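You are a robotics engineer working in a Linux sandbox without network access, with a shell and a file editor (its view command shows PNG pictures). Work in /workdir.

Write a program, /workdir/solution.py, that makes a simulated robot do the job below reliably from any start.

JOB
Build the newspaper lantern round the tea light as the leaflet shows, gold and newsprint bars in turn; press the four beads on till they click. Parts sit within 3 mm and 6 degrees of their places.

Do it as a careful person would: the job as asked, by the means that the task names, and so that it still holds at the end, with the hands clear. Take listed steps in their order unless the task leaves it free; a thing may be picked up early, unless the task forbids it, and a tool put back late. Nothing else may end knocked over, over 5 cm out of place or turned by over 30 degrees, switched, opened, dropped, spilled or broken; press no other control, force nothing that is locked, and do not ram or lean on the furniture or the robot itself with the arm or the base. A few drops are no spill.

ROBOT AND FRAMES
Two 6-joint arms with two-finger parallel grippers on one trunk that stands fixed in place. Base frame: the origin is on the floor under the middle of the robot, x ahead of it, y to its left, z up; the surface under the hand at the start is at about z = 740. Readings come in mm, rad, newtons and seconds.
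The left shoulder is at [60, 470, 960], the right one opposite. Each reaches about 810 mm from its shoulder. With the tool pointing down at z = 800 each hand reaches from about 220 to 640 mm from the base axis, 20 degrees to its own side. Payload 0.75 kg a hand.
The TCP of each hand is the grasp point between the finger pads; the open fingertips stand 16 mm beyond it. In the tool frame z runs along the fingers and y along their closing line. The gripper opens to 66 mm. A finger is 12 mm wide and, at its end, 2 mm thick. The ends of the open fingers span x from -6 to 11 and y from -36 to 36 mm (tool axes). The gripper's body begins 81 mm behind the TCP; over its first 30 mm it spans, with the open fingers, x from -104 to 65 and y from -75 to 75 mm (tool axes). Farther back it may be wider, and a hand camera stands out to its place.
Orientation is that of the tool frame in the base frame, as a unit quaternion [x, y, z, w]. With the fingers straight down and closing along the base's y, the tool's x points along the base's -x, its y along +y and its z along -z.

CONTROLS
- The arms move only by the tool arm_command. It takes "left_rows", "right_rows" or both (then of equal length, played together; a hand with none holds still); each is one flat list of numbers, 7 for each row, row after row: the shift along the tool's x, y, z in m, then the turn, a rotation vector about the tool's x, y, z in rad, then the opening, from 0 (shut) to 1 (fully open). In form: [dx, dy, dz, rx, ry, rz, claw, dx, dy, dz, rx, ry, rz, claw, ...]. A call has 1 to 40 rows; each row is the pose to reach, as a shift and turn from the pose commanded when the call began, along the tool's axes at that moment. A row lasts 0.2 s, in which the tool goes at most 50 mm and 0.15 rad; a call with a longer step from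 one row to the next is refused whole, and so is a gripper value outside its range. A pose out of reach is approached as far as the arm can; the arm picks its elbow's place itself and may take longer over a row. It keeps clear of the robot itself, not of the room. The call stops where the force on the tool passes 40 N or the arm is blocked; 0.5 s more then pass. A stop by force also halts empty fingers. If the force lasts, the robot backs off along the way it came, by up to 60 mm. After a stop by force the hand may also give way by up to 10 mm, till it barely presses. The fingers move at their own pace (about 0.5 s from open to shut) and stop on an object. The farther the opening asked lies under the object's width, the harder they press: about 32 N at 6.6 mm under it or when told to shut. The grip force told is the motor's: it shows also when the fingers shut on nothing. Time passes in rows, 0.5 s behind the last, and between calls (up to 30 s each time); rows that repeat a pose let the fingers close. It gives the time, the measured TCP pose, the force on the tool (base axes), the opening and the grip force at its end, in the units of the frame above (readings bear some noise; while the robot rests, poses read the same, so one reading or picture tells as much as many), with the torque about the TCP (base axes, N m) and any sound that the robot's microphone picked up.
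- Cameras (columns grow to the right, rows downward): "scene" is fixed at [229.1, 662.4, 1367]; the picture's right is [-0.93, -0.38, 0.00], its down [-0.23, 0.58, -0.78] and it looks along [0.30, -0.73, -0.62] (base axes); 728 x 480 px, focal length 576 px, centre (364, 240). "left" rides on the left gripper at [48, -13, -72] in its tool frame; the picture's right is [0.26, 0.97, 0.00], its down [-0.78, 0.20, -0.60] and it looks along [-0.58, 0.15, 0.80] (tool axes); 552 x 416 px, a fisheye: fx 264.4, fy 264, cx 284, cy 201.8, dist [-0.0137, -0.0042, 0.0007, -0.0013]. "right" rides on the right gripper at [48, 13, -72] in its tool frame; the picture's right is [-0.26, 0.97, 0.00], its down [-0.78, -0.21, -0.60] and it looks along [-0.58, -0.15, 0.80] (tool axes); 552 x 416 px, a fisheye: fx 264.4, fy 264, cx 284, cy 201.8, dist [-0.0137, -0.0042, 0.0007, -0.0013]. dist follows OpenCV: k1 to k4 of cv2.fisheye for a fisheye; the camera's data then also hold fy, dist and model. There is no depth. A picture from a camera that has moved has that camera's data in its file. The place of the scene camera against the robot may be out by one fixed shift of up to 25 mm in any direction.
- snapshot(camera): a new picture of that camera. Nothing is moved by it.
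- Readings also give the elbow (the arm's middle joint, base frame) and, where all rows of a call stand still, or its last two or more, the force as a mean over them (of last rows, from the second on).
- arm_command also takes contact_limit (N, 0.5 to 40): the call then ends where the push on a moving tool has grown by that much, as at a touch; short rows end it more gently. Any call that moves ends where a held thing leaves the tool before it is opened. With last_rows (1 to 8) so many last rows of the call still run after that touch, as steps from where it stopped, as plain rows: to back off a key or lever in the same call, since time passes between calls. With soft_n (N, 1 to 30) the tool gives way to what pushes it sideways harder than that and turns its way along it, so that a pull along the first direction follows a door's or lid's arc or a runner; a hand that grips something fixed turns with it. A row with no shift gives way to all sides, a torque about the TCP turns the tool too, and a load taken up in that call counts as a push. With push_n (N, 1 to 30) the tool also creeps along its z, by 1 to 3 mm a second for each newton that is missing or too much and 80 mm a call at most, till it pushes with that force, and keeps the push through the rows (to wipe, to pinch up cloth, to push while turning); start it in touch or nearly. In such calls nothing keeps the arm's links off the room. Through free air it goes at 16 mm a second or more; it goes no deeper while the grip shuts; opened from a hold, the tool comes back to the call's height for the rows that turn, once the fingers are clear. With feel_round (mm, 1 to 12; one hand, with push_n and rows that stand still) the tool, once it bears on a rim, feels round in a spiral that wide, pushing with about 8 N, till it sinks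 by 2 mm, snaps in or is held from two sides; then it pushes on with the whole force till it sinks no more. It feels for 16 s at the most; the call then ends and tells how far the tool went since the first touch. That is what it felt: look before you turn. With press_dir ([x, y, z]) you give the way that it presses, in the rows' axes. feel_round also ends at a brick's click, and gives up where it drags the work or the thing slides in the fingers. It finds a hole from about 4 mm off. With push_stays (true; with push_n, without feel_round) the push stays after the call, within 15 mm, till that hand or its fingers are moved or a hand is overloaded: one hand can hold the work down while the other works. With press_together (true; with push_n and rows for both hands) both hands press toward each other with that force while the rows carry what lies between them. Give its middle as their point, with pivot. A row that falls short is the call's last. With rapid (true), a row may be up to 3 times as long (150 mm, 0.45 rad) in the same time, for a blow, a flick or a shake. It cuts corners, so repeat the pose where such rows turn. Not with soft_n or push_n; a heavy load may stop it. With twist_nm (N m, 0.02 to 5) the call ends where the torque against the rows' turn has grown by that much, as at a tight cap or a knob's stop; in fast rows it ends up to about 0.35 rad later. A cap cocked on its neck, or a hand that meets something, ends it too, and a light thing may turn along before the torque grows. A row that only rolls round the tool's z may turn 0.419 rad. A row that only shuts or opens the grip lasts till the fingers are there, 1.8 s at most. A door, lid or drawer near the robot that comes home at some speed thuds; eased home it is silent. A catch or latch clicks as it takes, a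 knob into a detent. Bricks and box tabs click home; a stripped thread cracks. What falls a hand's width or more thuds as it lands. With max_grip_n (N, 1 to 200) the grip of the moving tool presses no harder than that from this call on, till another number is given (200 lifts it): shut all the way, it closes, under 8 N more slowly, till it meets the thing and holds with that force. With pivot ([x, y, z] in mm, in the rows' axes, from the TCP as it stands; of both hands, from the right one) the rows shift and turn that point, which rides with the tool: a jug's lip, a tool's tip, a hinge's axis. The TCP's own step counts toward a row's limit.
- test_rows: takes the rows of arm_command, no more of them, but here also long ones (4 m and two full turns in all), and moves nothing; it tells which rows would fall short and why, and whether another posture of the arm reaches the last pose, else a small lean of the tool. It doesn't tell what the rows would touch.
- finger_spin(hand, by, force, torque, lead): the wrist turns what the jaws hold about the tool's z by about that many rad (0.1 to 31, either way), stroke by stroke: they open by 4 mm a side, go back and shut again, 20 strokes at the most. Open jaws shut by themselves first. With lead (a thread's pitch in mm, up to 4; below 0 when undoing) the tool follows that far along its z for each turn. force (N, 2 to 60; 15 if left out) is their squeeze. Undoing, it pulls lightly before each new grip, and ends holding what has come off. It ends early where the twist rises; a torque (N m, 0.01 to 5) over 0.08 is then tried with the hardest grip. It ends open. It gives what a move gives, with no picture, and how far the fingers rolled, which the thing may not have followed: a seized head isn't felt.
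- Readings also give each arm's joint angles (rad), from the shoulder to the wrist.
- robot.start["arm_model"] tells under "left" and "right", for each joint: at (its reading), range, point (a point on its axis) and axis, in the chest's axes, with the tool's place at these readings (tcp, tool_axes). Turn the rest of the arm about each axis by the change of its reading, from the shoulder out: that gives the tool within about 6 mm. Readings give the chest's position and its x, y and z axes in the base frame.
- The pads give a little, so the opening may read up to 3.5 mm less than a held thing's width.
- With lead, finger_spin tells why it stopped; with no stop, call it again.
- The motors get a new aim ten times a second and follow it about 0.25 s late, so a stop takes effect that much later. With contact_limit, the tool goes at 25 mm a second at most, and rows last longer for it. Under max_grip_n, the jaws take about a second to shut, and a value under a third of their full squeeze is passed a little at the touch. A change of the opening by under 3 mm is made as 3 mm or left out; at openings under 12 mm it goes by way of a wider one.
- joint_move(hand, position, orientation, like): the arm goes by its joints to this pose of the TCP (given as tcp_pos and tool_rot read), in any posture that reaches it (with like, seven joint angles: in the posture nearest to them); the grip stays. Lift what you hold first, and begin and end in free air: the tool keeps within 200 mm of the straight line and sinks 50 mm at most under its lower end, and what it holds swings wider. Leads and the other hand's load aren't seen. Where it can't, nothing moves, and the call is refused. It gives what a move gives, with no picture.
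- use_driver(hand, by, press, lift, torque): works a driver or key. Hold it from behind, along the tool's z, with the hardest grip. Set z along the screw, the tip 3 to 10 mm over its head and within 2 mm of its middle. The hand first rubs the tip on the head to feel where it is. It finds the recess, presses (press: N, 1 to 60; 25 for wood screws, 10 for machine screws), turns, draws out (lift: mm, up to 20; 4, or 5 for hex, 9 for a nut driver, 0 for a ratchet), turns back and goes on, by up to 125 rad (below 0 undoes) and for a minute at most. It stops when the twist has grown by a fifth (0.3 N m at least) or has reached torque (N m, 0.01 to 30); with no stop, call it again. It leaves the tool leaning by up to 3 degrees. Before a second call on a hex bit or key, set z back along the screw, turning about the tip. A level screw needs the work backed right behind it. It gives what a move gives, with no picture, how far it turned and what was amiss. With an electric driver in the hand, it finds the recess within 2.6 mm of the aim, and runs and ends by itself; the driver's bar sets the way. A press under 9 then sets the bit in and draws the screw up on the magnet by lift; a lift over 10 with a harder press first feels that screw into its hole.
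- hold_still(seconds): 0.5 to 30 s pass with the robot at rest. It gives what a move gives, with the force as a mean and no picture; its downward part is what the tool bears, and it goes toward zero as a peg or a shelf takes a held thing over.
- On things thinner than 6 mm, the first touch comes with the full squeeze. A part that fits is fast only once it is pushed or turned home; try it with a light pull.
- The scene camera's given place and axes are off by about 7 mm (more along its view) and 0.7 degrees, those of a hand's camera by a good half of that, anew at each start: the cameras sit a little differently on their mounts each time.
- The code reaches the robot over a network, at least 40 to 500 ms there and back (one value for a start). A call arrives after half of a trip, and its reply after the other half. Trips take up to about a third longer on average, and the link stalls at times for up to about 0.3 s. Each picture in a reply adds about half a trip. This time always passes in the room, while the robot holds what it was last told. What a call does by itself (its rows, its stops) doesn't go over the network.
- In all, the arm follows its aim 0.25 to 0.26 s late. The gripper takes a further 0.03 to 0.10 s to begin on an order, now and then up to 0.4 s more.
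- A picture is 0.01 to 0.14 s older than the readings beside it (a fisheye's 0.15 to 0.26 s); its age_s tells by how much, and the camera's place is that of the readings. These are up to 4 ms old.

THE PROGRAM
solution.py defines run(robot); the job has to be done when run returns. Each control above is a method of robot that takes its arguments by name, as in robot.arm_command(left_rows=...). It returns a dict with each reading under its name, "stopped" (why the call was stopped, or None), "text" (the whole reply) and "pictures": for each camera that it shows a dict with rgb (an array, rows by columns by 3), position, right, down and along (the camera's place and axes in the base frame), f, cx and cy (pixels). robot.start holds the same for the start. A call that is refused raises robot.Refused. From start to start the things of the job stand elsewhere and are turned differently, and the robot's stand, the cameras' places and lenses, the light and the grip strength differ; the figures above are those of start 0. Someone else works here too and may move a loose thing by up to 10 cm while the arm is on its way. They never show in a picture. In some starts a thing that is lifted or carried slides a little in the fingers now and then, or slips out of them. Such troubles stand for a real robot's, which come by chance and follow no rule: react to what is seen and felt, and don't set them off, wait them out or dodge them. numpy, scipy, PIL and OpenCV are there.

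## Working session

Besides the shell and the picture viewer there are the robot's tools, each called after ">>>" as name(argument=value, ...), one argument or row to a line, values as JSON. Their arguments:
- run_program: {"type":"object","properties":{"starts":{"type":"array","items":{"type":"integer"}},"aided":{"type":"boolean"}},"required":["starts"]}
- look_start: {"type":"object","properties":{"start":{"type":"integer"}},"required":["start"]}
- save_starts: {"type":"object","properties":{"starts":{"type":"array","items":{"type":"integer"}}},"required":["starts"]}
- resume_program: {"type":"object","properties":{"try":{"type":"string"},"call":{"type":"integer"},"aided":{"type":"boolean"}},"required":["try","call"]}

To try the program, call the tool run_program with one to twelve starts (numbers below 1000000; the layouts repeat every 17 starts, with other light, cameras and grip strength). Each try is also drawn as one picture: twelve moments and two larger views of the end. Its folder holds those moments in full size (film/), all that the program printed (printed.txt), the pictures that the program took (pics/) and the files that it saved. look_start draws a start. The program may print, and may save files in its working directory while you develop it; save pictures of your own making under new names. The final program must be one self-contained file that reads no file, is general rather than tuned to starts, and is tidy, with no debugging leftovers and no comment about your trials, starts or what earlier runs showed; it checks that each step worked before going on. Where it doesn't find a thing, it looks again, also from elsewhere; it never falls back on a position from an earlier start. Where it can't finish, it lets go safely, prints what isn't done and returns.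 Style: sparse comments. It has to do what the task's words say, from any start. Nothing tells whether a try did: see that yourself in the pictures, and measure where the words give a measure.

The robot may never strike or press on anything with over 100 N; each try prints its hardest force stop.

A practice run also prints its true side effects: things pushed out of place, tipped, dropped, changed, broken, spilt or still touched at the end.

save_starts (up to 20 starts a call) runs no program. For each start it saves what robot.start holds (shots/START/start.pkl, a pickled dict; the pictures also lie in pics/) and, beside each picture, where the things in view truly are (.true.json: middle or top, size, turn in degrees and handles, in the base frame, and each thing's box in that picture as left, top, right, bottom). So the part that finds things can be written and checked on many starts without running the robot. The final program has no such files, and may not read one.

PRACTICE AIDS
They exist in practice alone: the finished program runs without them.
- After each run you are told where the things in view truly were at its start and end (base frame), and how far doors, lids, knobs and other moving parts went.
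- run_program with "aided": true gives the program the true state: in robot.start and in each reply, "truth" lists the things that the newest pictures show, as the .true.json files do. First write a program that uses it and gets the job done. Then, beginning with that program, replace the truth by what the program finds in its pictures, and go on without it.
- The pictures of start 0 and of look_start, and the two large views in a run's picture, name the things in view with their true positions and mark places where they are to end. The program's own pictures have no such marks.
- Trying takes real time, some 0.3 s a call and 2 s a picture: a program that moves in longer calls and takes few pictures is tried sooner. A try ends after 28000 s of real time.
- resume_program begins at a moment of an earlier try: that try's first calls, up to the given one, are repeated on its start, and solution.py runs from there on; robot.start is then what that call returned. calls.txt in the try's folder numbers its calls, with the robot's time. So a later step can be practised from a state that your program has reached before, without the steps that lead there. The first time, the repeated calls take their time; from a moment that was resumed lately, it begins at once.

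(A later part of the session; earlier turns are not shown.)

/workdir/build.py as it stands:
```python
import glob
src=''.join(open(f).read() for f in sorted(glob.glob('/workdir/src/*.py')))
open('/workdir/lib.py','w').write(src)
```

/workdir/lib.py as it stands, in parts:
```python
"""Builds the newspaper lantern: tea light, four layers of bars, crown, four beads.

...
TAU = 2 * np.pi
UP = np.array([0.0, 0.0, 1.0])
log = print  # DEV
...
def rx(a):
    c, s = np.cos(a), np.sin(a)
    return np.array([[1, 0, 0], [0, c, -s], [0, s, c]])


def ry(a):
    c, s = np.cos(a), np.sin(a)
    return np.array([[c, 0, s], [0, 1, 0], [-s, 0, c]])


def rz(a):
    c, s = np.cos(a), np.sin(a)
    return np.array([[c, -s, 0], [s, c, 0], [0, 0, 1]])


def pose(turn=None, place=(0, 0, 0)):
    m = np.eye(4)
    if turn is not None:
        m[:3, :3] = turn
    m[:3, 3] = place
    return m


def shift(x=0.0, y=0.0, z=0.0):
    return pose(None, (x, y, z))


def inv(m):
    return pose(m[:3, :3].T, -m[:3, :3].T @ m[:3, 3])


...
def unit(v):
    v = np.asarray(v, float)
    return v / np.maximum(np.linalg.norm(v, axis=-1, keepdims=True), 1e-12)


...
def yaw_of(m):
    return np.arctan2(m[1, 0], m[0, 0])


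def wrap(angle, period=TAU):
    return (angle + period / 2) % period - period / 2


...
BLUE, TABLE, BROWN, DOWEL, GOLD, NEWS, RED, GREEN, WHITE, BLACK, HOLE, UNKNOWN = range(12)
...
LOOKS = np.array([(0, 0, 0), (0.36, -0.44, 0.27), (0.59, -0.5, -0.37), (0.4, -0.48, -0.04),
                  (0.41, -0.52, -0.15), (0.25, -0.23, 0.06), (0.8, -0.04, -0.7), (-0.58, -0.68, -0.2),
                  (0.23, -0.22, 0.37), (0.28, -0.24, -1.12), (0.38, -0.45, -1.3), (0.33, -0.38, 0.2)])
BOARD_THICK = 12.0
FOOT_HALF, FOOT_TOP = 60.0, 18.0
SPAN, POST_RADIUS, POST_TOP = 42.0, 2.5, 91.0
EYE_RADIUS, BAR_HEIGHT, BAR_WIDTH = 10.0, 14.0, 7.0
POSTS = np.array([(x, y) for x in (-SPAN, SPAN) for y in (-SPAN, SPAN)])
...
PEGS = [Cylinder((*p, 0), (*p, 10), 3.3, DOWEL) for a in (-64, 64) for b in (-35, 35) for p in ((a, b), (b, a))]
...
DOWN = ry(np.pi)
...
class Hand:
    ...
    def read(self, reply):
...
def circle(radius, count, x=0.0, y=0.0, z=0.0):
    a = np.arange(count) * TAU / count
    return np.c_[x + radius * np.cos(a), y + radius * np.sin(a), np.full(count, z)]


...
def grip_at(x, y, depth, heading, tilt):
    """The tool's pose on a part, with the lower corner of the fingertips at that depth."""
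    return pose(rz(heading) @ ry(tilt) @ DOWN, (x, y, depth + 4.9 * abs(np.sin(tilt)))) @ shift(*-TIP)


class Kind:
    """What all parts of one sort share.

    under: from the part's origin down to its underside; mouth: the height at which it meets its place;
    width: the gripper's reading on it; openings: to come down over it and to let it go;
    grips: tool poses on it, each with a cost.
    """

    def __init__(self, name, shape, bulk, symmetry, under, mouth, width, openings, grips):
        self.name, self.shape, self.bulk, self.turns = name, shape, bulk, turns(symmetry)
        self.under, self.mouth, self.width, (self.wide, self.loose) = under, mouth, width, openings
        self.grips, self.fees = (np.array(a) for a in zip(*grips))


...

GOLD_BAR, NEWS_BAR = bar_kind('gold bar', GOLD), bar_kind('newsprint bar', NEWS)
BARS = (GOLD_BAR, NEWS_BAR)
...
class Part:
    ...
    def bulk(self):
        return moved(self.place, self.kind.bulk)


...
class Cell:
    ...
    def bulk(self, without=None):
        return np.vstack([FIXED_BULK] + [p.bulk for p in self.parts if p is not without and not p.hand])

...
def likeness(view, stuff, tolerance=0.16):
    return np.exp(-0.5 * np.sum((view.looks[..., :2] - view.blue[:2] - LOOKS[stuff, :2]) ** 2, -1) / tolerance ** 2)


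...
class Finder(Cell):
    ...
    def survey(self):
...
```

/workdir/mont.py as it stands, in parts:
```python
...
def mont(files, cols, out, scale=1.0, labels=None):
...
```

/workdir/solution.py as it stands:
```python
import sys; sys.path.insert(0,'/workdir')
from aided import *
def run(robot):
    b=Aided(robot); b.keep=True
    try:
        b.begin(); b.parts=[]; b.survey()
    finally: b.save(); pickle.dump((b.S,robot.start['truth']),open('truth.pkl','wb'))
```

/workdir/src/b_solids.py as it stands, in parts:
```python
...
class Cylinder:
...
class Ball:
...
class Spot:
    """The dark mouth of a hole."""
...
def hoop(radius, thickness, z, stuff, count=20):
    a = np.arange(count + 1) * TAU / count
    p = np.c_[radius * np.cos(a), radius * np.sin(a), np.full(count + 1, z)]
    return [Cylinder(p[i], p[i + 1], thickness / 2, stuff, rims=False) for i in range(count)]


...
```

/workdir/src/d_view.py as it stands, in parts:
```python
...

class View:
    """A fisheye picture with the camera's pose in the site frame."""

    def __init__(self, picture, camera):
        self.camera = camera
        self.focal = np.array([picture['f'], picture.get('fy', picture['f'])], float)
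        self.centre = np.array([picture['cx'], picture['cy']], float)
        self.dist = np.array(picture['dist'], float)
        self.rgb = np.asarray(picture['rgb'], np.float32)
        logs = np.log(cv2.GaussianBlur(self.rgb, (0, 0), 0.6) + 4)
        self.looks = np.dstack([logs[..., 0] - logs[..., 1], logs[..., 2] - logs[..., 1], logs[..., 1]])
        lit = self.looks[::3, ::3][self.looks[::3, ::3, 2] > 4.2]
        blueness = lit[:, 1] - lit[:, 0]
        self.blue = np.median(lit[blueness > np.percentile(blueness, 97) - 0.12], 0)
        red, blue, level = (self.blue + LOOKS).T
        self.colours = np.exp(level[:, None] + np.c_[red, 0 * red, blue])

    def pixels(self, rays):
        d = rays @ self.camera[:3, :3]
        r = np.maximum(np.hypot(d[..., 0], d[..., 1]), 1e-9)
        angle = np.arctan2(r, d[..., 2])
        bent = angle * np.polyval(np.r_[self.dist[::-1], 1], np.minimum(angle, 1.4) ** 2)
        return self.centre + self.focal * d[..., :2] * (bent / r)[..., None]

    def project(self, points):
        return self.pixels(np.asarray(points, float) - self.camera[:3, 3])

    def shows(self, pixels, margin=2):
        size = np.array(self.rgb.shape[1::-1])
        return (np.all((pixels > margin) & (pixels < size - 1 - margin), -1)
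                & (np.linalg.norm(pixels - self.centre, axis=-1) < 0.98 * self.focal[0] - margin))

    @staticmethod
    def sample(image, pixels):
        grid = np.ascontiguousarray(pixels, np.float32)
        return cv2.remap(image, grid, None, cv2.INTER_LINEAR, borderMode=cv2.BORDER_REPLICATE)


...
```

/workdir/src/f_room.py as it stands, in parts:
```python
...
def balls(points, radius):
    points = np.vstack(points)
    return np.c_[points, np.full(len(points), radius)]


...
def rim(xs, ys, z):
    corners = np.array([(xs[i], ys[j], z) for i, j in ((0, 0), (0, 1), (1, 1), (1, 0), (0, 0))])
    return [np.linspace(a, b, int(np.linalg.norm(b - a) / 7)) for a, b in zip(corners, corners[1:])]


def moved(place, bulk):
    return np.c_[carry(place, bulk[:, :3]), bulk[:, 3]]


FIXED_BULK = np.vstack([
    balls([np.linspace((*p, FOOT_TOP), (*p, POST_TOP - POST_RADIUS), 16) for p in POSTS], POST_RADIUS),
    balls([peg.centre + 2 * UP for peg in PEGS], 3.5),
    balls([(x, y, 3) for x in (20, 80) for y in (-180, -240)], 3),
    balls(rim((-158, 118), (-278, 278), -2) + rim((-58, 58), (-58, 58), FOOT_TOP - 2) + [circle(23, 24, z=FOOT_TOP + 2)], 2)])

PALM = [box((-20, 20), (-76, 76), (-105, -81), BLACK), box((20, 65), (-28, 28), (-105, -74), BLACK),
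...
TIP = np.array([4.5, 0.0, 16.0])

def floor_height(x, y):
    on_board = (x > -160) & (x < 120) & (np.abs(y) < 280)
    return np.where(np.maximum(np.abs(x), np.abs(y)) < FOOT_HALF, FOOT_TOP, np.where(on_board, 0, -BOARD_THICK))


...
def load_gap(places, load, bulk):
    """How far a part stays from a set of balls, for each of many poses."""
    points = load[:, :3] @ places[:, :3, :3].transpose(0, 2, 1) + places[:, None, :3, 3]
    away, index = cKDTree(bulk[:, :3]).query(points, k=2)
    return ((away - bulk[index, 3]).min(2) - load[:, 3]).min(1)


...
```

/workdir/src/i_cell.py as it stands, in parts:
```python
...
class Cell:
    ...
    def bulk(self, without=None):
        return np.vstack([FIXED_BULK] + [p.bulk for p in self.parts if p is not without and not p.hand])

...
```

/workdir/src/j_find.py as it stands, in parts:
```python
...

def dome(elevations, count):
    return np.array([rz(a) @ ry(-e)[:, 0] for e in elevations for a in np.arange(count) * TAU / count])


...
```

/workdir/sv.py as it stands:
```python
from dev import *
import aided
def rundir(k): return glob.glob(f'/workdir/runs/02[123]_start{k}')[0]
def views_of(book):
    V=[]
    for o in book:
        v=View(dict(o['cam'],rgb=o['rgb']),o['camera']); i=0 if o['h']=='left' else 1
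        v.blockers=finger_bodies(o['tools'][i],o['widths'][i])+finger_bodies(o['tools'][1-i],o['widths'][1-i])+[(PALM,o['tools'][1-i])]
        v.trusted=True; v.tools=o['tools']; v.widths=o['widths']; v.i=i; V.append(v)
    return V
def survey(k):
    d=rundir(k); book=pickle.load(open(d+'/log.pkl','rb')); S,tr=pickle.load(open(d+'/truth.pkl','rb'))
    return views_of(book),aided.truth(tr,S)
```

```bash
cd /workdir; cat > t23.py <<'E'
from t18 import *
def tiltof(P): return np.degrees(np.arccos(min(1,abs(P[2,2]))))
def blur(a,s): return cv2.GaussianBlur(np.float32(a),(0,0),s)
def prep(v):
    L=v.looks[...,2]-v.blue[2]
    dark=np.uint8((L<-0.55)&(likeness(v,BLACK,0.15)>0.3))
    v.free=1-np.float32(cv2.dilate(cv2.morphologyEx(dark,cv2.MORPH_OPEN,np.ones((11,11))),np.ones((11,11))))
    grain=blur(np.abs(L-blur(L,3)),1.5)
    v.ev={GOLD:likeness(v,GOLD,.16)*np.clip((grain-.015)/.05,0,1)*np.clip((blur(L,1)+.95)/.4,0,1),NEWS:likeness(v,NEWS,.1)}
    v.ev={s:blur(e,2) for s,e in v.ev.items()}
    d=cv2.morphologyEx(L,cv2.MORPH_CLOSE,cv2.getStructuringElement(cv2.MORPH_ELLIPSE,(11,11)))-L
    v.dots=np.clip((blur(d,1.5)-blur(d,5))/.5,0,1)
def lay(kind,places):
    """Lets poses sink onto the work surface, pitching as they must."""
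    tries=places[:,None]@np.array([pose(ry(a)) for a in np.arange(-.2,.21,.025)])
    return tries
def rest(kind,x,y,yaw,roll):
    pts=kind.bulk[:,:3]@rx(roll).T
    c,s=np.cos(yaw)[:,None],np.sin(yaw)[:,None]
    X=x[:,None]+c*pts[:,0]-s*pts[:,1]; Y=y[:,None]+s*pts[:,0]+c*pts[:,1]
    out=np.maximum(np.abs(X+20)-140,np.abs(Y)-280); r=kind.bulk[:,3]
    need=np.where(out<r,np.sqrt(np.maximum(r*r-np.maximum(out,0)**2,0)),r-12)-pts[:,2]
    pitches=np.arange(-.2,.21,.025)
    z=(need[:,None]+pitches[:,None]*pts[:,0]).max(2); k=np.argmin(z+abs(pitches),1)
    P=np.tile(np.eye(4),(len(x),1,1)); P[:,:3,:3]=Rotation.from_euler('ZYX',np.c_[yaw,pitches[k],np.full(len(x),roll)]).as_matrix(); P[:,:3,3]=np.c_[x,y,z.min(1)]
    return P
def score(kind,V,P):
    stuff=kind.shape[0].stuff
    pts=np.vstack([circle(6,4,x,0,z) for x in(-42,42) for z in(-3.5,3.5)]+[np.linspace((-26,0,z),(26,0,z),6) for z in(-3.5,3.5)])
    holes=[s for s in kind.shape if s.stuff==HOLE]
    at=lambda p: np.array(p)@P[:,:3,:3].transpose(0,2,1)+P[:,None,:3,3]
    A=at(pts); H=at([h.centre for h in holes]); N=at([h.centre+h.axes[:,2] for h in holes])-H
    body=bw=dots=dw=0
    for v in V:
        eye=v.camera[:3,3]; k=(230/np.linalg.norm(eye-P[0,:3,3]))**2
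        px=v.project(A); w=k*v.shows(px)*v.sample(v.free,px); body=body+(w*v.sample(v.ev[stuff],px)).sum(1); bw=bw+w.sum(1)
        px=v.project(H); w=k*v.shows(px)*v.sample(v.free,px)*np.clip((np.sum(unit(eye-H)*N,2)-.25)/.4,0,1); dots=dots+(w*(v.sample(v.dots,px)-.25)).sum(1); dw=dw+k*(v.shows(px)*v.sample(v.free,px)).sum(1)/2
    return body/(bw+1),dots/(dw+.1)
def estimate(kind,V,p,A=1.0):
    V=[v for v in V if v.shows(v.project(p[:3,3]),-20)]
    best=[]
    for roll in (0,.25,-.25,.5,-.5,np.pi/2):
        c=np.array([p[0,3],p[1,3],yaw_of(p)])
        for step in (2.5,.8):
            g=c+np.stack(np.meshgrid(*[np.arange(-3,4)]*3),-1).reshape(-1,3)*[step,step,step/60]
            P=rest(kind,*g.T,roll); b,d=score(kind,V,P); s=b+A*d; i=np.argmax(s); c=g[i]
        best.append((s[i]-.03*np.sin(2*abs(roll)),b[i],d[i],P[i]))
    return best
others=[(TABLE_TOP,pose()),(BOARD,pose()),(FOOT+PEGS,pose())]
if __name__=='__main__':
  for k in map(int,sys.argv[1:]):
    V,T=survey(k); rng=np.random.default_rng(k)
    for v in V: prep(v)
    for kind,q,tilt in T:
        if kind in BARS and (tilt>0 or q[2,3]<6):
            p=q@pose(rz(rng.normal(0,.04))); p[:2,3]+=rng.normal(0,2,2); t=time.time()
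            B=estimate(kind,V,p); s,b,d,P=max(B,key=lambda a:a[0])
            print(k,kind.name[:4],f'{b:.2f} {d:.2f}',(inv(q)@P)[:3,3].round(1),f'yaw {np.degrees(wrap(yaw_of(P)-yaw_of(q))):.0f} tilt {tiltof(P):.0f}/{tilt}',' '.join(f'{r[0]:.2f}' for r in B),f'{time.time()-t:.1f}')
E
(python t23.py 0 2 3 4 5 6 7 8 > /tmp/o1 &  python t23.py 9 10 11 12 13 14 16 > /tmp/o2; wait); sleep 3; cat /tmp/o1 /tmp/o2
```

```text
0 news 0.85 0.25 [ 0.5 -0.2  0.8] yaw -0 tilt 11/16 1.10 1.05 1.07 0.92 0.96 0.73 0.1
2 gold 0.73 0.51 [ 1.2 -1.1  0.4] yaw -0 tilt 9/13 1.24 1.18 1.23 1.04 1.20 0.64 0.1
3 gold 0.75 0.43 [-0.6 -0.4  0.8] yaw -0 tilt 11/14 1.18 1.12 1.15 0.97 0.99 0.67 0.1
3 gold 0.70 0.41 [0.1 0.4 1. ] yaw -1 tilt 0/1 1.11 1.08 1.07 0.93 0.90 0.55 0.1
3 news 0.89 0.56 [0.9 0.4 1. ] yaw -1 tilt 0/1 1.44 1.42 1.38 1.31 1.21 0.72 0.1
4 news 0.82 0.14 [-0.6  2.7 -0.6] yaw 2 tilt 17/31 0.92 0.83 0.95 0.75 0.93 0.76 0.1
4 news 0.83 0.61 [ 0.8 -0.2  1. ] yaw -1 tilt 0/2 1.43 1.39 1.39 1.23 1.18 0.67 0.1
5 news 0.79 0.43 [ 0.7 -0.8  0.4] yaw 1 tilt 11/11 1.23 1.14 1.22 0.99 1.08 0.68 0.1
6 gold 0.59 0.10 [0.9 1.1 0. ] yaw 1 tilt 90/90 0.54 0.56 0.50 0.57 0.55 0.69 0.1
6 news 0.79 0.39 [-1.1  0.8  0.6] yaw 0 tilt 11/12 1.19 1.15 1.14 1.02 1.06 0.70 0.1
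6 news 0.89 0.54 [ 0.7  1.  -0.7] yaw -0 tilt 17/20 1.40 1.29 1.41 1.16 1.34 0.78 0.1
7 news 0.81 0.35 [0.3 2.2 0.7] yaw 1 tilt 11/11 1.16 1.14 1.08 1.02 0.93 0.70 0.1
7 news 0.85 0.52 [1.4 0.6 0.3] yaw 0 tilt 9/9 1.37 1.32 1.30 1.21 1.14 0.75 0.1
8 news 0.77 0.31 [1.2 1.7 1.5] yaw -0 tilt 14/0 1.05 1.06 1.05 0.97 0.84 0.70 0.1
9 news 0.87 0.33 [ 0.6 -1.7  0.5] yaw -0 tilt 10/16 1.20 1.18 1.15 1.08 1.04 0.69 0.1
9 news 0.81 0.06 [-2.  -0.8  0. ] yaw -0 tilt 90/90 0.64 0.63 0.63 0.64 0.64 0.86 0.1
10 news 0.92 0.16 [ 1.6 -0.7 -1. ] yaw -1 tilt 17/27 1.06 1.07 1.00 1.03 0.84 0.82 0.1
11 gold 0.72 0.54 [-0.2 -1.   0.2] yaw 0 tilt 17/10 1.21 1.10 1.24 0.90 1.22 0.67 0.1
11 news 0.82 0.61 [-0.4  0.5  1. ] yaw -0 tilt 0/2 1.43 1.39 1.31 1.23 1.05 0.72 0.1
12 gold 0.75 0.66 [-0.1  1.2  1. ] yaw -0 tilt 0/1 1.41 1.40 1.30 1.28 1.09 0.63 0.1
12 gold 0.76 0.63 [0.8 0.5 1. ] yaw 1 tilt 0/3 1.39 1.30 1.39 1.08 1.26 0.63 0.1
12 news 0.82 0.15 [0.9 1.  0. ] yaw 0 tilt 90/90 0.60 0.59 0.60 0.63 0.61 0.97 0.1
12 news 0.84 0.49 [1.3 0.8 0.7] yaw 1 tilt 11/12 1.33 1.29 1.29 1.17 1.15 0.68 0.1
13 news 0.82 0.26 [ 1.   2.5 -0.1] yaw 0 tilt 10/18 1.07 1.04 1.05 0.94 0.96 0.71 0.1
13 news 0.76 0.10 [1.6 0.1 0. ] yaw 0 tilt 90/90 0.64 0.66 0.62 0.66 0.62 0.85 0.1
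14 news 0.78 0.27 [0.2 0.2 0.8] yaw -0 tilt 17/10 1.03 1.00 1.03 0.87 0.91 0.67 0.1
16 gold 0.65 0.40 [ 0.5  1.2 -0.3] yaw 1 tilt 7/16 1.05 1.01 1.04 0.75 0.94 0.62 0.1
16 gold 0.70 0.64 [0.1 1.4 0.8] yaw -1 tilt 11/11 1.34 1.33 1.29 1.26 1.14 0.65 0.1
16 news 0.84 0.36 [0.1 0.4 0.3] yaw 0 tilt 9/9 1.20 1.17 1.15 1.08 1.01 0.80 0.1
16 news 0.81 0.45 [ 1.7  2.7 -0.2] yaw -1 tilt 11/17 1.27 1.22 1.15 1.06 0.91 0.75 0.1
```

```bash
cd /workdir
cat runs/020_start0/solution.py; grep -v look runs/020_start0/printed.txt | cut -c1-170 | head -60; cat x_b2.py | head -50
```

```text
import sys; sys.path.insert(0,'/workdir')
from aided import *
def run(robot):
    b=Aided(robot); b.restore('/workdir/runs/017_start0/state6_0.pkl')
    try:
        for n,(x,y) in enumerate(POSTS[[0,3,1,2]]):
            bead=min(b.parts,key=lambda p:np.linalg.norm(p.place[:3,3]-(x,y,91)))
            centre=carry(b.foot,(x,y,91)); h=b.hands[0 if y>0 else 1]; c=TIP+(0,0,6.5)
            out=centre-carry(inv(h.gauge.site),(60,h.side*470,0)); a0=np.arctan2(out[1],out[0])
            cands=[(a0+s*np.pi/2,l) for s in (-1,1) for l in np.arange(-.6,.61,.05)]
            tools=np.array([pose(rz(a)@rx(l)@DOWN,centre)@shift(*-c) for a,l in cands])
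            cost=b.rate(h,tools,(12,),b.bulk(bead),(-3,15))+np.array([l*l*6 for a,l in cands]); j=np.argmin(cost); g=tools[j]
            print('=====',x,y,h.name,cands[j],np.min(cost),h.gauge.joints(g))
            h.opening=GAPE; b.travel(h,shift(z=30)@g); b.look(h); h.opening=12; h.line(shift(z=8)@g@shift(z=-4),8)
            h.settle(g@shift(z=-4),c,(1,.8,1.2),3); h.line(g,1.5); print('touch',carry(h.tool,c)-centre,h.width,b.say(bead.place))
            a=h.aim.copy(); tau=-h.slopes(c)[2]/1000; F0=np.array(h.reply[h.name+'_wrist_force'])
            for f in (10,14,18):
                ok=h.send([a+tau*k/np.array([200,200,200,60,60,20]) for k in ([5,f] if f==10 else [f])])
                print(f,carry(h.tool,c)-centre,np.array(h.reply[h.name+'_wrist_force'])-F0,h.width,b.say(bead.place))
                if 'snap' in h.reply['text'] or not ok: break
            h.line(shift(z=30)@g,20); print(b.say(bead.place))
    finally: b.save()
===== -42.0 -42.0 right (np.float64(-0.7708167522669755), np.float64(0.10000000000000064)) 0.7195624873773043 [ 0.81  0.81  0.96 -0.02  1.21  1.61]
    settle [-1.07 -0.3  -0.86]
    settle [ 0.23  0.54 -0.89]
touch [0.65 0.44 1.78] 11.6 TRUE bead [-41. -43.  91.] yaw 61 tilt 0
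  !! arm_command None ['heard: snap']
10 [ 0.18  0.05 -2.85] [-0.9 -0.5  8.5] 13.9 TRUE bead [-41. -42.  89.] yaw 62 tilt 0
  !! arm_command stopped in row 3 (right hand): the held thing left the tool; the commanded pose is now the measured one []
TRUE bead [-41. -42.  90.] yaw 62 tilt 0
===== 42.0 42.0 left (np.float64(-2.3003470548937877), np.float64(0.45000000000000095)) 1.8140540514476817 [ 0.73  0.85  0.96  0.04  0.86 -1.55]
    settle [1.87 0.95 4.77]
    settle [1.13 0.29 2.01]
    settle [-0.5   1.76 -2.03]
touch [ 0.73 -0.6   0.98] 12.2 TRUE bead [42. 42. 91.] yaw -60 tilt 0
10 [ 0.49 -0.5  -0.55] [ 9.3 -7.7 11.6] 13.3 TRUE bead [42. 42. 90.] yaw -60 tilt 0
  !! arm_command None ['heard: snap']
14 [ 0.11 -0.33 -1.57] [ 17.6 -14.9  16.5] 13.9 TRUE bead [42. 42. 90.] yaw -60 tilt 0
  !! arm_command stopped in row 3 (left hand): the held thing left the tool; the commanded pose is now the measured one []
TRUE bead [42. 43. 90.] yaw -60 tilt 0
===== -42.0 42.0 left (np.float64(-2.3944077155829167), np.float64(0.20000000000000073)) 0.8455128098776962 [ 0.82  0.8   1.    0.04  1.13 -1.55]
    settle [-0.06  0.23 -0.42]
touch [ 0.68 -0.16  1.24] 12.5 TRUE bead [-42.  42.  91.] yaw 173 tilt 0
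  !! arm_command None ['heard: snap']
10 [ 0.92 -0.56 -3.12] [ 23.3 -25.5  16.8] 14.8 TRUE bead [-42.  42.  90.] yaw 174 tilt 0
  !! arm_command stopped in row 3 (left hand): the held thing left the tool; the commanded pose is now the measured one []
TRUE bead [-42.  42.  90.] yaw 174 tilt 0
===== 42.0 -42.0 right (np.float64(-0.8643732202020497), np.float64(0.35000000000000087)) 1.517702559022005 [ 0.72  0.86  0.92 -0.02  0.96  1.61]
    settle [-1.12  1.39 -2.27]
    settle [ 0.57 -0.36 -2.07]
    settle [-0.02 -0.77 -1.94]
touch [-0.83 -1.54  1.42] 12.2 TRUE bead [ 43. -41.  91.] yaw -95 tilt 1
  !! arm_command None ['heard: snap']
10 [-0.94 -1.32 -0.51] [22.7 20.3 12.9] 12.7 TRUE bead [ 43. -41.  90.] yaw -95 tilt 1
TRUE bead [ 43. -41.  90.] yaw -95 tilt 0
import sys; sys.path.insert(0,'/workdir')
from xp import *
SP=(3,3,.3,.001,.001,.001)
def tr(x,h,P):
    x.tr=h.reply.get('truth',x.tr); return x.say(P)
def trial(x,h,p,tilt,depth,off,force,inspect=None):
    print('===== tilt',tilt,'depth',depth,'off',off,'force',force)
    p[1]=pose(rz(0.8),p[1][:3,3]); G=pose(ry(tilt)@DOWN)@shift(-4.5,0,-16+depth)
    h.opening=26
    h.line(shift(z=25)@p[1]@G,10); v=x.look(h,tag='hover'); x.refit(h,v,p,SP)
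    g=p[1]@G@shift(y=off); h.settle(g,TIP,(1,0.3,1),5)
    v=x.look(h,tag='pre'); x.refit(h,v,p,SP); print('  bead in tool',carry(inv(h.tool),p[1][:3,3]))
    h.grip(0,max_grip_n=force); print('  shut w',h.width,h.reply[h.name+'_grip_force'],tr(x,h,p[1]))
    x.held=p; x.grasp=inv(h.tool)@p[1]; g=h.tool
    h.line(shift(z=20)@h.tool,10); h.read(x.robot.hold_still(seconds=3)); print('  up w',h.width,tr(x,h,p[1]))
    v=x.look(h,tag='up'); x.inhand(h,v,(1.5,1.5,1.5,.001,.001,.001))
    if inspect: inspect()
    g=pose(g[:3,:3],p[1][:3,3]+[0,0,1]-g[:3,:3]@x.grasp[:3,3]); h.settle(g,x.grasp[:3,3],(3,3,2),1); h.grip(26); x.held=None; print('  down',tr(x,h,p[1]))
def run(robot):
    x=X(robot); h=x.hands['right']; o=x.hands['left']; x.calibrate(o); x.calibrate(h)
    def near(p): return min(x.parts,key=lambda a:np.linalg.norm(a[1][:2,3]-p))
    def inspect():
        back=shift(z=40)@h.tool; h.line(back)
        P=np.array([-140,0,250.])
        x.travel(h,pose(rz(1.2)@ry(-1.2)@DOWN,P)@shift(*-x.grasp[:3,3]),0.1)
        x.travel(o,pose(rz(-1.4)@ry(-1.57)@DOWN,P+[-20,80,-50]),0.1)
        for k in range(2):
            pic=x.snap(o); x.log.append(dict(tag='insp',h='left',cam={k:v for k,v in pic.items() if k!='rgb'},camera=o.tool@o.mount,tool=o.tool,other=h.tool,grasp=x.grasp,w=h.width,truth=x.tr))
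            if k==0: o.line(o.tool@shift(z=35))
        o.line(o.tool@shift(z=-60))
        x.travel(h,back,0.1)
    try:
        p=near((56,-277)); p[1]=pose(rz(0.8),p[1][:3,3]); G=pose(ry(-.3)@DOWN)@shift(-4.5,0,-12); h.opening=26
        x.travel(h,shift(z=60)@p[1]@G); v=x.look(h,tag='hover'); x.refit(h,v,p,SP)
        h.settle(p[1]@G,TIP); h.grip(0); print(tr(x,h,p[1])); h.line(shift(z=30)@h.tool); p[1]=pose(rz(.8),(15,-200,7)); h.line(shift(z=30)@p[1]@G); h.settle(shift(z=1)@p[1]@G,TIP,(3,3,2),1); h.grip(26); print(tr(x,h,p[1]))
        trial(x,h,p,-.3,4,0,200,inspect)
        trial(x,h,p,-.3,4,0,200)
        trial(x,h,p,-.3,4,1.5,200)
        trial(x,h,p,-.3,4,0,6)
        trial(x,h,p,-.3,4,-1.5,6)
        trial(x,h,p,-.3,4,0,15)
        trial(x,h,p,-.3,0.5,0,200)
        trial(x,h,p,-.3,-1.5,0,200)
        trial(x,h,p,0,4,0,200)
        trial(x,h,p,-.6,4,0,200)
        x.travel(o,pose(rz(-1.0)@ry(-0.8)@DOWN,[-90,110,170])); x.look(o,tag='obs')
        x.travel(o,pose(rz(-1.0)@ry(-1.0)@DOWN,[-80,100,110])); x.look(o,tag='obs')
    finally: x.save()
```

```bash
cd /workdir; mkdir -p old; cp -r src old/src_a; cat > src/g_kinds.py <<'E'


# ---------------------------------------------------------------- the parts

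def sphere(count):
    """Directions spread evenly all round."""
    z, a = 1 - (2 * np.arange(count) + 1) / count, np.arange(count) * 2.39996
    return np.c_[np.sqrt(1 - z * z) * np.cos(a), np.sqrt(1 - z * z) * np.sin(a), z]


def grip_at(x, depth, tilt, heading=0.0):
    """The tool's pose on a part, with the lower corner of the fingertips at that depth."""
    return pose(rz(heading) @ ry(tilt) @ DOWN, (x, 0, depth + 4.9 * abs(np.sin(tilt)))) @ shift(*-TIP)


class Hold:
    """A way to hold parts: the openings to come down over one and to let it go, and tool poses with their costs."""

    def __init__(self, wide, loose, grips):
        self.wide, self.loose = wide, loose
        self.grips, self.fees = (np.array(a) for a in zip(*grips))


class Kind:
    """What all parts of one sort share.

    period: the turn after which it looks the same, 0 if it is round; under: from its origin down to its underside;
    mouth: the height at which it meets its place; width: what the gripper reads on it in the true hold;
    makeshift: a hold that is only good for setting it down elsewhere.
    """

    def __init__(self, name, count, shape, bulk, period, under, mouth, width, hold, makeshift=None):
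        self.name, self.count, self.shape, self.bulk, self.period = name, count, shape, bulk, period
        self.under, self.mouth, self.width, self.hold, self.makeshift = under, mouth, width, hold, makeshift or hold
        self.turns = np.array([pose(rz(a)) for a in np.arange(0, TAU - 0.01, period or TAU / 24)])
        if makeshift:
            self.turns = np.vstack([self.turns, self.turns @ pose(rx(np.pi))])
        self.holes = [solid for solid in shape if solid.stuff == HOLE]
        many = np.repeat(bulk, 100 // len(bulk) + 1, 0)
        self.skin = many[:, :3] + 0.75 * many[:, 3:] * sphere(len(many))[np.arange(len(many)) * 37 % len(many)]


TILTS = np.arange(-0.9, 0.65, 0.1)
ROD_GRIPS = [(grip_at(x, depth, tilt), (x / 22) ** 2 + (tilt / 0.6) ** 2 + (depth + 5))
             for depth in (-5, -2.5) for x in (-18, -9, 0, 9, 18) for tilt in TILTS if abs(x - 16 * np.tan(tilt)) < 22]
ASKEW_GRIPS = [(pose(rx(side * roll)) @ grip_at(x, -4.5, tilt), (x / 22) ** 2 + (tilt / 0.6) ** 2 + fee)
               for roll, fee in ((0, 0), (0.25, 0.5), (0.5, 2), (1.05, 0), (1.2, 0.5), (1.35, 2), (1.55, 6))
               for side in (-1, 1) for x in (-14, 0, 14) for tilt in TILTS[1::2] if abs(x - 16 * np.tan(tilt)) < 22]


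def bar_kind(name, stuff):
    shape = ([Cylinder((x, 0, -7), (x, 0, 7), EYE_RADIUS, stuff) for x in (-SPAN, SPAN)]
             + [Cylinder((-33, 0, z), (33, 0, z), 3.5, stuff, rims=False) for z in (-3.5, 3.5)]
             + [Spot((x, 0, 7 * side), side * UP, 2.9) for x in (-SPAN, SPAN) for side in (-1, 1)])
    bulk = balls([circle(6.5, 8, x, 0, z) for x in (-SPAN, SPAN) for z in (-3.5, 3.5)]
                 + [np.linspace((-30, 0, z), (30, 0, z), 11) for z in (-3.5, 3.5)], 3.5)
    return Kind(name, 4, shape, bulk, np.pi, 7, POST_TOP, 4.8, Hold(19, 12, ROD_GRIPS), Hold(24, 22, ASKEW_GRIPS))


GOLD_BAR, NEWS_BAR = bar_kind('gold bar', GOLD), bar_kind('newsprint bar', NEWS)
BARS = (GOLD_BAR, NEWS_BAR)
CROWN = Kind('crown', 1,
             [Cylinder((x, y, -4), (x, y, 4), EYE_RADIUS, GOLD) for x, y in POSTS]
             + [Cylinder((*p * 0.58, 0), (*p * 0.85, 0), 3, GOLD, rims=False) for p in POSTS]
             + hoop(32.5, 4, -2, RED) + hoop(32.5, 4, 2, RED),
             np.vstack([balls([circle(6, 8, *p) for p in POSTS], 4), balls([circle(32.5, 40, z=z) for z in (-2, 2)], 2),
                        balls([(*p * s, 0) for p in POSTS for s in (0.64, 0.72, 0.8)], 3)]),
             np.pi / 2, 4, POST_TOP, 3.0,
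             Hold(18, 10, [(pose(rz(a)) @ grip_at(32.5, -3.3, tilt, heading), (a / 0.5) ** 2 + (tilt / 0.4) ** 2)
                           for a in (-0.35, 0, 0.35) for heading in (-np.pi / 2, np.pi / 2) for tilt in TILTS[1::2]]))
LIGHT = Kind('tea light', 1,
             [Cylinder((0, 0, 0), (0, 0, 18), 19, WHITE), Cylinder((0, 0, 18), (0, 0, 34), 3, GOLD, rims=False)],
             balls([circle(15, 16, z=4), circle(15, 16, z=14), circle(8, 8, z=14), (0, 0, 24), (0, 0, 32)], 4),
             0, 0, FOOT_TOP + 4.5, 35.7, Hold(51, 44, [(grip_at(0, 7, tilt), (tilt / 0.5) ** 2) for tilt in TILTS]))
BEAD = Kind('bead', 4, [Ball((0, 0, 0), 8.8, GREEN)], balls([(0, 0, 0)], 9), 0, 7, POST_TOP, 16.4,
            Hold(28, 23, [(pose(ry(tilt) @ DOWN) @ shift(-TIP[0], 0, -13), min((tilt / 0.7) ** 2, 3 * abs(tilt)))
                          for tilt in np.arange(-3.15, 3.1, 0.15)]))
KINDS = (CROWN, LIGHT, NEWS_BAR, GOLD_BAR, BEAD)


class Part:
    def __init__(self, kind, place, views=()):
        self.kind, self.rest, self.views = kind, place, list(views)
        self.hand = self.grasp = self.hold = self.seat = None
        self.handled, self.clicked = 0, False

    @property
    def place(self):
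        return self.hand.tool @ self.grasp if self.hand else self.rest

    @place.setter
    def place(self, place):
        self.rest, self.grasp = place, inv(self.hand.tool) @ place if self.hand else None

    @property
    def body(self):
        return self.kind.shape, self.place

    @property
    def bulk(self):
        return moved(self.place, self.kind.bulk)
E
cat > src/h_see.py <<'E'


# ---------------------------------------------------------------- finding things in pictures

def plane(xs, ys, z):
    """Points of a level plane as a picture: x along the rows, y down the columns."""
    return np.stack(np.broadcast_arrays(xs[None, :], ys[:, None], float(z)), -1)


def find_site(view):
    """The rough pose of the board and the foot, from a view whose camera is given in the base frame."""
    xs, ys, table = np.arange(0, 1000, 5.0), np.arange(-800, 800, 5.0), 740 + BOARD_THICK
    maps = np.zeros((len(ys), len(xs), 2), np.float32)
    for k, (stuff, z) in enumerate(((BLUE, table), (BROWN, table + FOOT_TOP))):
        pixels = view.project(plane(xs, ys, z))
        maps[..., k] = view.sample((view.level > -0.95) * (view.likeness(stuff, 0.12) - 0.3), pixels) * view.shows(pixels)
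    best = (-np.inf,)
    for yaw in np.arange(-0.4, 0.41, 0.05):
        x, y, _ = np.moveaxis(plane(np.arange(-250, 251, 5.0), np.arange(-380, 381, 5.0), 0) @ rz(yaw), -1, 0)
        foot, out = beyond_foot(x, y) < 0, beyond_board(x, y)
        pattern = np.float32(np.dstack([(out < 0) * 1.0 - (out > 0) * (out < 50) - 4 * foot, 3 * foot]))
        _, score, _, (i, j) = cv2.minMaxLoc(cv2.matchTemplate(maps, pattern, cv2.TM_CCORR))
        best = max(best, (score, yaw, xs[i] + 250, ys[j] + 380))
    return pose(rz(best[1]), (*best[2:], table))


SURFACE = plane(np.arange(-230, 301, 2.0), np.arange(-480, 481, 2.0), 0)
SURFACE[..., 2] = blur(floor_height(SURFACE[..., 0], SURFACE[..., 1]), 3)


def top_view(kind, views, known):
    """How much each spot of the work surface looks like a part of this kind, leaving out the known balls."""
    points, total, weights = SURFACE + (kind.under + kind.bulk[:, 2].mean()) * UP, 0, 0.03
    for view in views:
        free, eye = view.free.copy(), view.camera[:3, 3]
        radii = (known[:, 3] + 1.5) * view.focal[0] / np.linalg.norm(known[:, :3] - eye, axis=1)
        for (x, y), radius in zip(view.project(known[:, :3]), radii):
            cv2.circle(free, (round(x), round(y)), round(radius) + 1, 0, -1)
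        pixels, away = view.project(points), eye - points
        weight = view.shows(pixels, 4) * view.sample(free, pixels) * (230 * away[..., 2] / np.sum(away ** 2, -1)) ** 2
        total, weights = total + weight * np.sqrt(view.sample(view.evidence(kind), pixels)), weights + weight
    return cv2.morphologyEx(np.float32((total / weights) ** 2), cv2.MORPH_TOPHAT, np.ones((21, 21)))


def likely_spots(kind, views, known, count):
    """Where the footprint of a kind fits the top view best: x, y and yaw."""
    top, grid = top_view(kind, views, known), plane(*[np.arange(-84, 85, 2.0)] * 2, 0)
    best, yaws = np.zeros(top.shape), np.zeros(top.shape)
    for yaw in np.arange(0, kind.period + 0.01, 0.08):
        away = (cdist(grid[..., :2].reshape(-1, 2), kind.bulk[:, :2] @ rz(-yaw)[:2, :2]) - kind.bulk[:, 3]).min(1)
        inside, around = away < 0, (away > 4) & (away < 12)
        score = cv2.filter2D(top, -1, np.float32(inside / inside.sum() - around / around.sum()).reshape(grid.shape[:2]))
        yaws[score > best], best = yaw, np.maximum(best, score)
    spots = []
    while len(spots) < count and best.max() > 0.15:
        at = np.unravel_index(np.argmax(best), best.shape)
        spots.append(np.r_[SURFACE[at][:2], yaws[at]])
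        best[np.linalg.norm(SURFACE[..., :2] - spots[-1][:2], axis=2) < 22] = 0
    return spots


def resting(kind, spots, roll):
    """The poses in which a part with that roll comes to lie at many spots (x, y, yaw)."""
    points, radii = kind.bulk[:, :3] @ rx(roll).T, kind.bulk[:, 3]
    if kind is BEAD:
        radii = radii - 2
    c, s = np.cos(spots[:, 2:]), np.sin(spots[:, 2:])
    x, y = spots[:, :1] + c * points[:, 0] - s * points[:, 1], spots[:, 1:2] + s * points[:, 0] + c * points[:, 1]
    need = radii - BOARD_THICK
    for out, top in ((beyond_board(x, y), 0), (beyond_foot(x, y), FOOT_TOP)):
        need = np.where(out < radii, top + np.sqrt(np.maximum(radii ** 2 - np.maximum(out, 0) ** 2, 0)), need)
    pitches = np.arange(-0.3, 0.31, 0.025) if kind in BARS else np.zeros(1)
    heights = ((need - points[:, 2])[:, None] + pitches[:, None] * points[:, 0]).max(2)
    lowest = np.argmin(heights + np.abs(pitches), 1)
    places = np.tile(np.eye(4), (len(spots), 1, 1))
    places[:, :3, :3] = Rotation.from_euler('ZYX', np.c_[spots[:, 2], pitches[lowest], np.full(len(spots), roll)]).as_matrix()
    places[:, :3, 3] = np.c_[spots[:, :2], heights.min(1)]
    return places


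def hole_darkness(view, centres, normals):
    """How much darker than its surround the mouth of each of many holes shows, and how squarely it is seen."""
    across = unit(np.cross(normals, (0.31, 0.53, 0.79)))
    rims = [np.cos(a) * across + np.sin(a) * np.cross(normals, across) for a in np.arange(8) * TAU / 8]
    inside, around = (np.array([view.sample(view.level, view.project(centres + radius * r)) for r in rims])
                      for radius in (1.4, 4.8))
    pixels, facing = view.project(centres), np.sum(unit(view.camera[:3, 3] - centres) * normals, -1)
    return np.percentile(around, 25, axis=0) - inside.mean(0), facing * view.shows(pixels) * view.sample(view.free, pixels)


def agreement(kind, views, places):
    """For each of many poses: how much of the part's skin shows its looks, and how well its holes show."""
    def placed(points):
        return np.array(points) @ places[:, :3, :3].transpose(0, 2, 1) + places[:, None, :3, 3]

    skin, looks, seen, holes = placed(kind.skin), 0, 0.1, 0
    for view in views:
        pixels, near = view.project(skin), (230 / np.linalg.norm(view.camera[:3, 3] - places[0, :3, 3])) ** 2
        weight = near * view.shows(pixels) * view.sample(view.free, pixels)
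        looks, seen = looks + np.mean(weight * view.sample(view.evidence(kind), pixels), 1), seen + weight.mean(1)
        if kind.holes:
            centres = placed([hole.centre for hole in kind.holes])
            dark, facing = hole_darkness(view, centres, placed([h.centre + h.axes[:, 2] for h in kind.holes]) - centres)
            holes = holes + near / 2 * np.sum(np.clip((facing - 0.25) / 0.4, 0, 1) * (np.clip(dark / 0.8, 0, 1) - 0.25), 1)
    return looks / seen, holes / seen


def lay(kind, views, spot):
    """The resting pose near a spot (x, y, yaw) that agrees best with the views, and how well it does."""
    steps = np.arange(-3, 4)
    grid = np.stack(np.meshgrid(steps, steps, steps / 60 if kind.period else [0]), -1).reshape(-1, 3)
    views, best = [view for view in views if view.shows(view.project((*spot[:2], 0)), -20)], (-np.inf,)
    for roll in (0, 0.25, -0.25, 0.5, -0.5, np.pi / 2) if kind in BARS else (0,):
        centre = spot
        for step in (2.5, 0.8):
            places = resting(kind, centre + step * grid, roll)
            score = np.add(*agreement(kind, views, places)) - 2e-3 * np.linalg.norm(grid * (1, 1, 60), axis=1)
            centre, place = centre + step * grid[np.argmax(score)], places[np.argmax(score)]
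        level = np.ptp(floor_height(*moved(place, kind.bulk)[:, :2].T)) == 0
        score = score.max() - (0.3 if level else 0.01) * np.sin(2 * abs(roll))
        if score > best[0]:
            best = score, place
    return best


def find_hole(view, centre):
    """The direction from a bead's centre to its hole, if the view shows it."""
    normals = sphere(4000)
    dark, facing = hole_darkness(view, centre + BEAD.under * normals[:, None], normals[:, None])
    around = view.sample(view.evidence(BEAD), view.project(centre + 8 * unit(normals[:, None] + 0.65 * sphere(14))))
    dark = dark[:, 0] * (facing[:, 0] > 0.35) * (np.median(around, 1) > 0.2)
    log('  hole', round(dark.max(), 2), round(facing[np.argmax(dark), 0], 2))
    return unit(np.maximum(dark - 0.8 * dark.max(), 0) @ normals) if dark.max() > 0.5 else None
E
python - <<'E'
p='src/d_view.py'; s=open(p).read()
s=s.replace('''class View:
''','''def blur(image, sigma):
    return cv2.GaussianBlur(np.float32(image), (0, 0), sigma)


class View:
''')
s=s.replace("logs = np.log(cv2.GaussianBlur(self.rgb, (0, 0), 0.6) + 4)","logs = np.log(blur(self.rgb, 0.6) + 4)")
s=s.replace('''        self.colours = np.exp(level[:, None] + np.c_[red, 0 * red, blue])
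''','''        self.colours = np.exp(level[:, None] + np.c_[red, 0 * red, blue])
        self.level, self.maps = self.looks[..., 2] - self.blue[2], {}
        gripper = np.uint8((self.level < -0.55) & (self.likeness(BLACK, 0.15) > 0.3))
        self.free = 1 - np.float32(cv2.dilate(cv2.morphologyEx(gripper, cv2.MORPH_OPEN, np.ones((21, 21))), np.ones((9, 9))))

    def likeness(self, stuff, tolerance):
        return np.exp(-0.5 * np.sum((self.looks[..., :2] - self.blue[:2] - LOOKS[stuff, :2]) ** 2, -1) / tolerance ** 2)

    def evidence(self, kind):
        """How much each pixel looks like a kind of part. Gold differs from the table's wood by its fine grain."""
        if kind not in self.maps:
            stuffs = {solid.stuff for solid in kind.shape}
            found = [self.likeness(stuff, tolerance) for stuff, tolerance in
                     ((NEWS, 0.1), (WHITE, 0.1), (GREEN, 0.3), (RED, 0.25)) if stuff in stuffs]
            if kind.shape[0].stuff == GOLD:
                grain = blur(np.abs(self.level - blur(self.level, 3)), 1.5)
                found.append(self.likeness(GOLD, 0.16) * np.clip((grain - 0.015) / 0.05, 0, 1)
                             * np.clip((blur(self.level, 1) + 0.95) / 0.4, 0, 1))
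            self.maps[kind] = blur(np.max(found, 0), 1.2)
        return self.maps[kind]
''')
s=s.replace('''        grid = np.ascontiguousarray(pixels, np.float32)
        return cv2.remap(image, grid,''','''        grid = np.ascontiguousarray(pixels, np.float32)
        return cv2.remap(np.float32(image), grid,''')
open(p,'w').write(s)
p='src/f_room.py'; s=open(p).read()
s=s.replace('''def floor_height(x, y):
    on_board = (x > -160) & (x < 120) & (np.abs(y) < 280)
    return np.where(np.maximum(np.abs(x), np.abs(y)) < FOOT_HALF, FOOT_TOP, np.where(on_board, 0, -BOARD_THICK))
''','''def beyond_board(x, y):
    return np.maximum(np.abs(x + 20) - 140, np.abs(y) - 280)


def beyond_foot(x, y):
    return np.maximum(np.abs(x), np.abs(y)) - FOOT_HALF


def floor_height(x, y):
    return np.where(beyond_foot(x, y) < 0, FOOT_TOP, np.where(beyond_board(x, y) < 0, 0, -BOARD_THICK))
''')
s=s.replace('''FIXED_BULK = np.vstack([
    balls([np.linspace((*p, FOOT_TOP), (*p, POST_TOP - POST_RADIUS), 16) for p in POSTS], POST_RADIUS),
    balls([peg.centre + 2 * UP for peg in PEGS], 3.5),
    balls([(x, y, 3) for x in (20, 80) for y in (-180, -240)], 3),
    balls(rim((-158, 118), (-278, 278), -2) + rim((-58, 58), (-58, 58), FOOT_TOP - 2) + [circle(23, 24, z=FOOT_TOP + 2)], 2)])
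''','''FITTINGS = np.vstack([
    balls([np.linspace((*p, FOOT_TOP), (*p, POST_TOP - POST_RADIUS), 16) for p in POSTS], POST_RADIUS),
    balls([peg.centre + 2 * UP for peg in PEGS], 3.5),
    balls([(x, y, 3) for x in (20, 80) for y in (-180, -240)], 3),
    balls(rim((-58, 58), (-58, 58), FOOT_TOP - 2) + [circle(23, 24, z=FOOT_TOP + 2)], 2)])
BOARD_RIM = balls(rim((-158, 118), (-278, 278), -2), 2)
''')
open(p,'w').write(s)
p='src/j_find.py'; s=open(p).read()
s='\n\n'+s[s.index('def dome'):]
open(p,'w').write(s)
p='src/i_cell.py'; s=open(p).read()
s=s.replace('[FIXED_BULK] +','[FITTINGS, BOARD_RIM] +')
open(p,'w').write(s)
E
python build.py
cat > t24.py <<'E'
from sv import *
import sys,time
def tiltof(P): return np.degrees(np.arccos(min(1,abs(P[2,2]))))
for k in map(int,sys.argv[1:]):
    V,T=survey(k); t=time.time(); known=FITTINGS; s=f'{k}'
    for kind in KINDS:
        F=sorted([lay(kind,V,sp) for sp in likely_spots(kind,V,known,kind.count+2)],key=lambda a:-a[0]); s+=' | '+kind.name[:4]; n=0
        for sc,p in F:
            kk,q,tilt=min((x for x in T if x[0] is kind),key=lambda x:np.linalg.norm(x[1][:2,3]-p[:2,3])); e=np.linalg.norm(q[:3,3]-p[:3,3])
            if load_gap(p[None],kind.bulk,known)[0]<-3.5: s+=f' ({sc*100:.0f})'; continue
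            n+=1
            if n<=kind.count:
                known=np.vstack([known,moved(p,kind.bulk)]); s+=f' {sc*100:.0f}'+(f'!{e:.0f}' if e>2.5 else '')+(f'T{tiltof(p):.0f}/{tilt}' if abs(tiltof(p)-tilt)>10 and kind is not BEAD else '')
            else: s+=f' x{sc*100:.0f}'
    print(s,f'{time.time()-t:.1f}s')
E
(python t24.py $(seq 0 8) > /tmp/o1 &  python t24.py $(seq 9 16) > /tmp/o2; wait); sleep 8; cat /tmp/o1 /tmp/o2
```

```text
0 | crow 64 (24) (19) | tea  83 x69 x45 | news 153 138 136 102 x65 (56) | gold 134 133 131 130 x32 x32 | bead 70 66 65 64 x28 x20 9.3s
1 | crow 62 (19) (14) | tea  77 x68 x45 | news 153 152 151T14/0 136 (68) x64 | gold 145 142 136 134 x53 x53 | bead 69 68 59 55!9 8.5s
2 | crow 62 x22 (19) | tea  80 x40 x39 | news 157 149 143 143 x68 x63 | gold 136 135 132 111 x34 x31 | bead 70 68 68 61 x25 x21 9.0s
3 | crow 62 x30 (16) | tea  75 x64 x63 | news 144 143 140 138 x68 (53) | gold 123 122 113 103 x52 x52 | bead 72 69 69 65 8.8s
4 | crow 62 (31) (15) | tea  78 x76 x44 | news 152 141 135 86 x75 x74 | gold 139 138 134 111 x52 x48 | bead 70 69 63 60!3 x25 x21 8.6s
5 | crow 62 (22) x19 | tea  80 x76 x36 | news 151 150 149 119!3 x66 (60) | gold 139 136 135 134 x49 x33 | bead 68 67 64 53 9.1s
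6 | crow 60 (29) x19 | tea  81!223 x81 x44 | news 146 137 133 114 x77 x60 | gold 145 140 134 50!73T90/0 (49) (48) | bead 72 66 66 61 8.2s
7 | crow 61 x15 (13) | tea  81 x70 x48 | news 152 136 132 109 x68 x67 | gold 137 129 128 126 (46) x26 | bead 70 67 67 58!3 8.6s
8 | crow 62 (17) x17 | tea  79!241 x76 x60 | news 148 144 140 98!7 x70 x67 | gold 135 134 131 122 x53 x49 | bead 72 71 69 59 8.9s
9 | crow 63 (27) (23) | tea  77 x48 x47 | news 143 139 116 76 x72 x64 | gold 145 140 132 115 x57 x57 | bead 71 70 68 66 8.2s
10 | crow 62!3 (24) (14) | tea  81 x67 x45 | news 154 153 140 99T17/27 (98) x73 | gold 146 141 127 119 (63) x32 | bead 69 67 63 61 x27 x24 8.3s
11 | crow 58 (21) (10) | tea  84 x68 x59 | news 153 150 140 130 x74 x65 | gold 145 132 129 110 x53 x46 | bead 68 66 60 59 8.7s
12 | crow 62 (17) x17 | tea  83 x81 x44 | news 140 130 129 82 (79) x61 | gold 143 142 139 136T15/3 x53 x36 | bead 66 63 61 60 8.6s
13 | crow 63 x28 (9) | tea  80 x69 x47 | news 153 126 96!3 77 x62 x62 | gold 143 140 130 122 x55 x48 | bead 69 68 67 47 x24 9.2s
14 | crow 62 x31 x20 | tea  79!446 x71 x69 | news 142 139 138 95 x66 x62 | gold 136 133 131 128 (43) x25 | bead 72 72 71 56 8.7s
15 | crow 61 (36) x27 | tea  80!250 x71 x61 | news 151 151 150 145 (57) (55) | gold 150 142 140 133 x51 x41 | bead 68 66 61 58 x26 x22 9.0s
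16 | crow 62 x13 (9) | tea  85 x74 x69 | news 155 141 123!3 117 x66 x63 | gold 138 131 130 95 x32 x31 | bead 70 67 63 63 x27 x25 8.4s
```

```bash
cd /workdir; python - <<'E'
p='src/d_view.py'; s=open(p).read()
s=s.replace('''np.clip((grain - 0.015) / 0.05, 0, 1)
                             * np.clip((blur(self.level, 1) + 0.95) / 0.4, 0, 1))
            self.maps[kind] = blur(np.max(found, 0), 1.2)''','''np.clip((grain - 0.015) / 0.05, 0, 1))
            lit = 1 if kind in (BEAD, CROWN) else np.clip((blur(self.level, 1) + 0.95) / 0.4, 0, 1)
            self.maps[kind] = blur(np.max(found, 0) * lit, 1.2)''')
s=s.replace("np.ones((21, 21))), np.ones((9, 9))))","np.ones((15, 15))), np.ones((11, 11))))")
open(p,'w').write(s)
E
python build.py; cat > t25.py <<'E'
from sv import *
ims=[]
for k,kind in ((6,GOLD_BAR),(6,NEWS_BAR),(4,NEWS_BAR),(8,NEWS_BAR),(1,BEAD),(14,LIGHT)):
    V,T=survey(k); top=top_view(kind,V,FITTINGS); im=cv2.cvtColor((top.clip(0,1)*255).astype('u1'),cv2.COLOR_GRAY2BGR)
    for j,sp in enumerate(likely_spots(kind,V,FITTINGS,kind.count+2)): cv2.putText(im,str(j),(int((sp[0]+230)/2),int((sp[1]+480)/2)),0,.4,(0,0,255))
    ims.append(im)
mont(ims,6,'v/a.png',1.2)
E
python t25.py
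```

```text
(no output)
```

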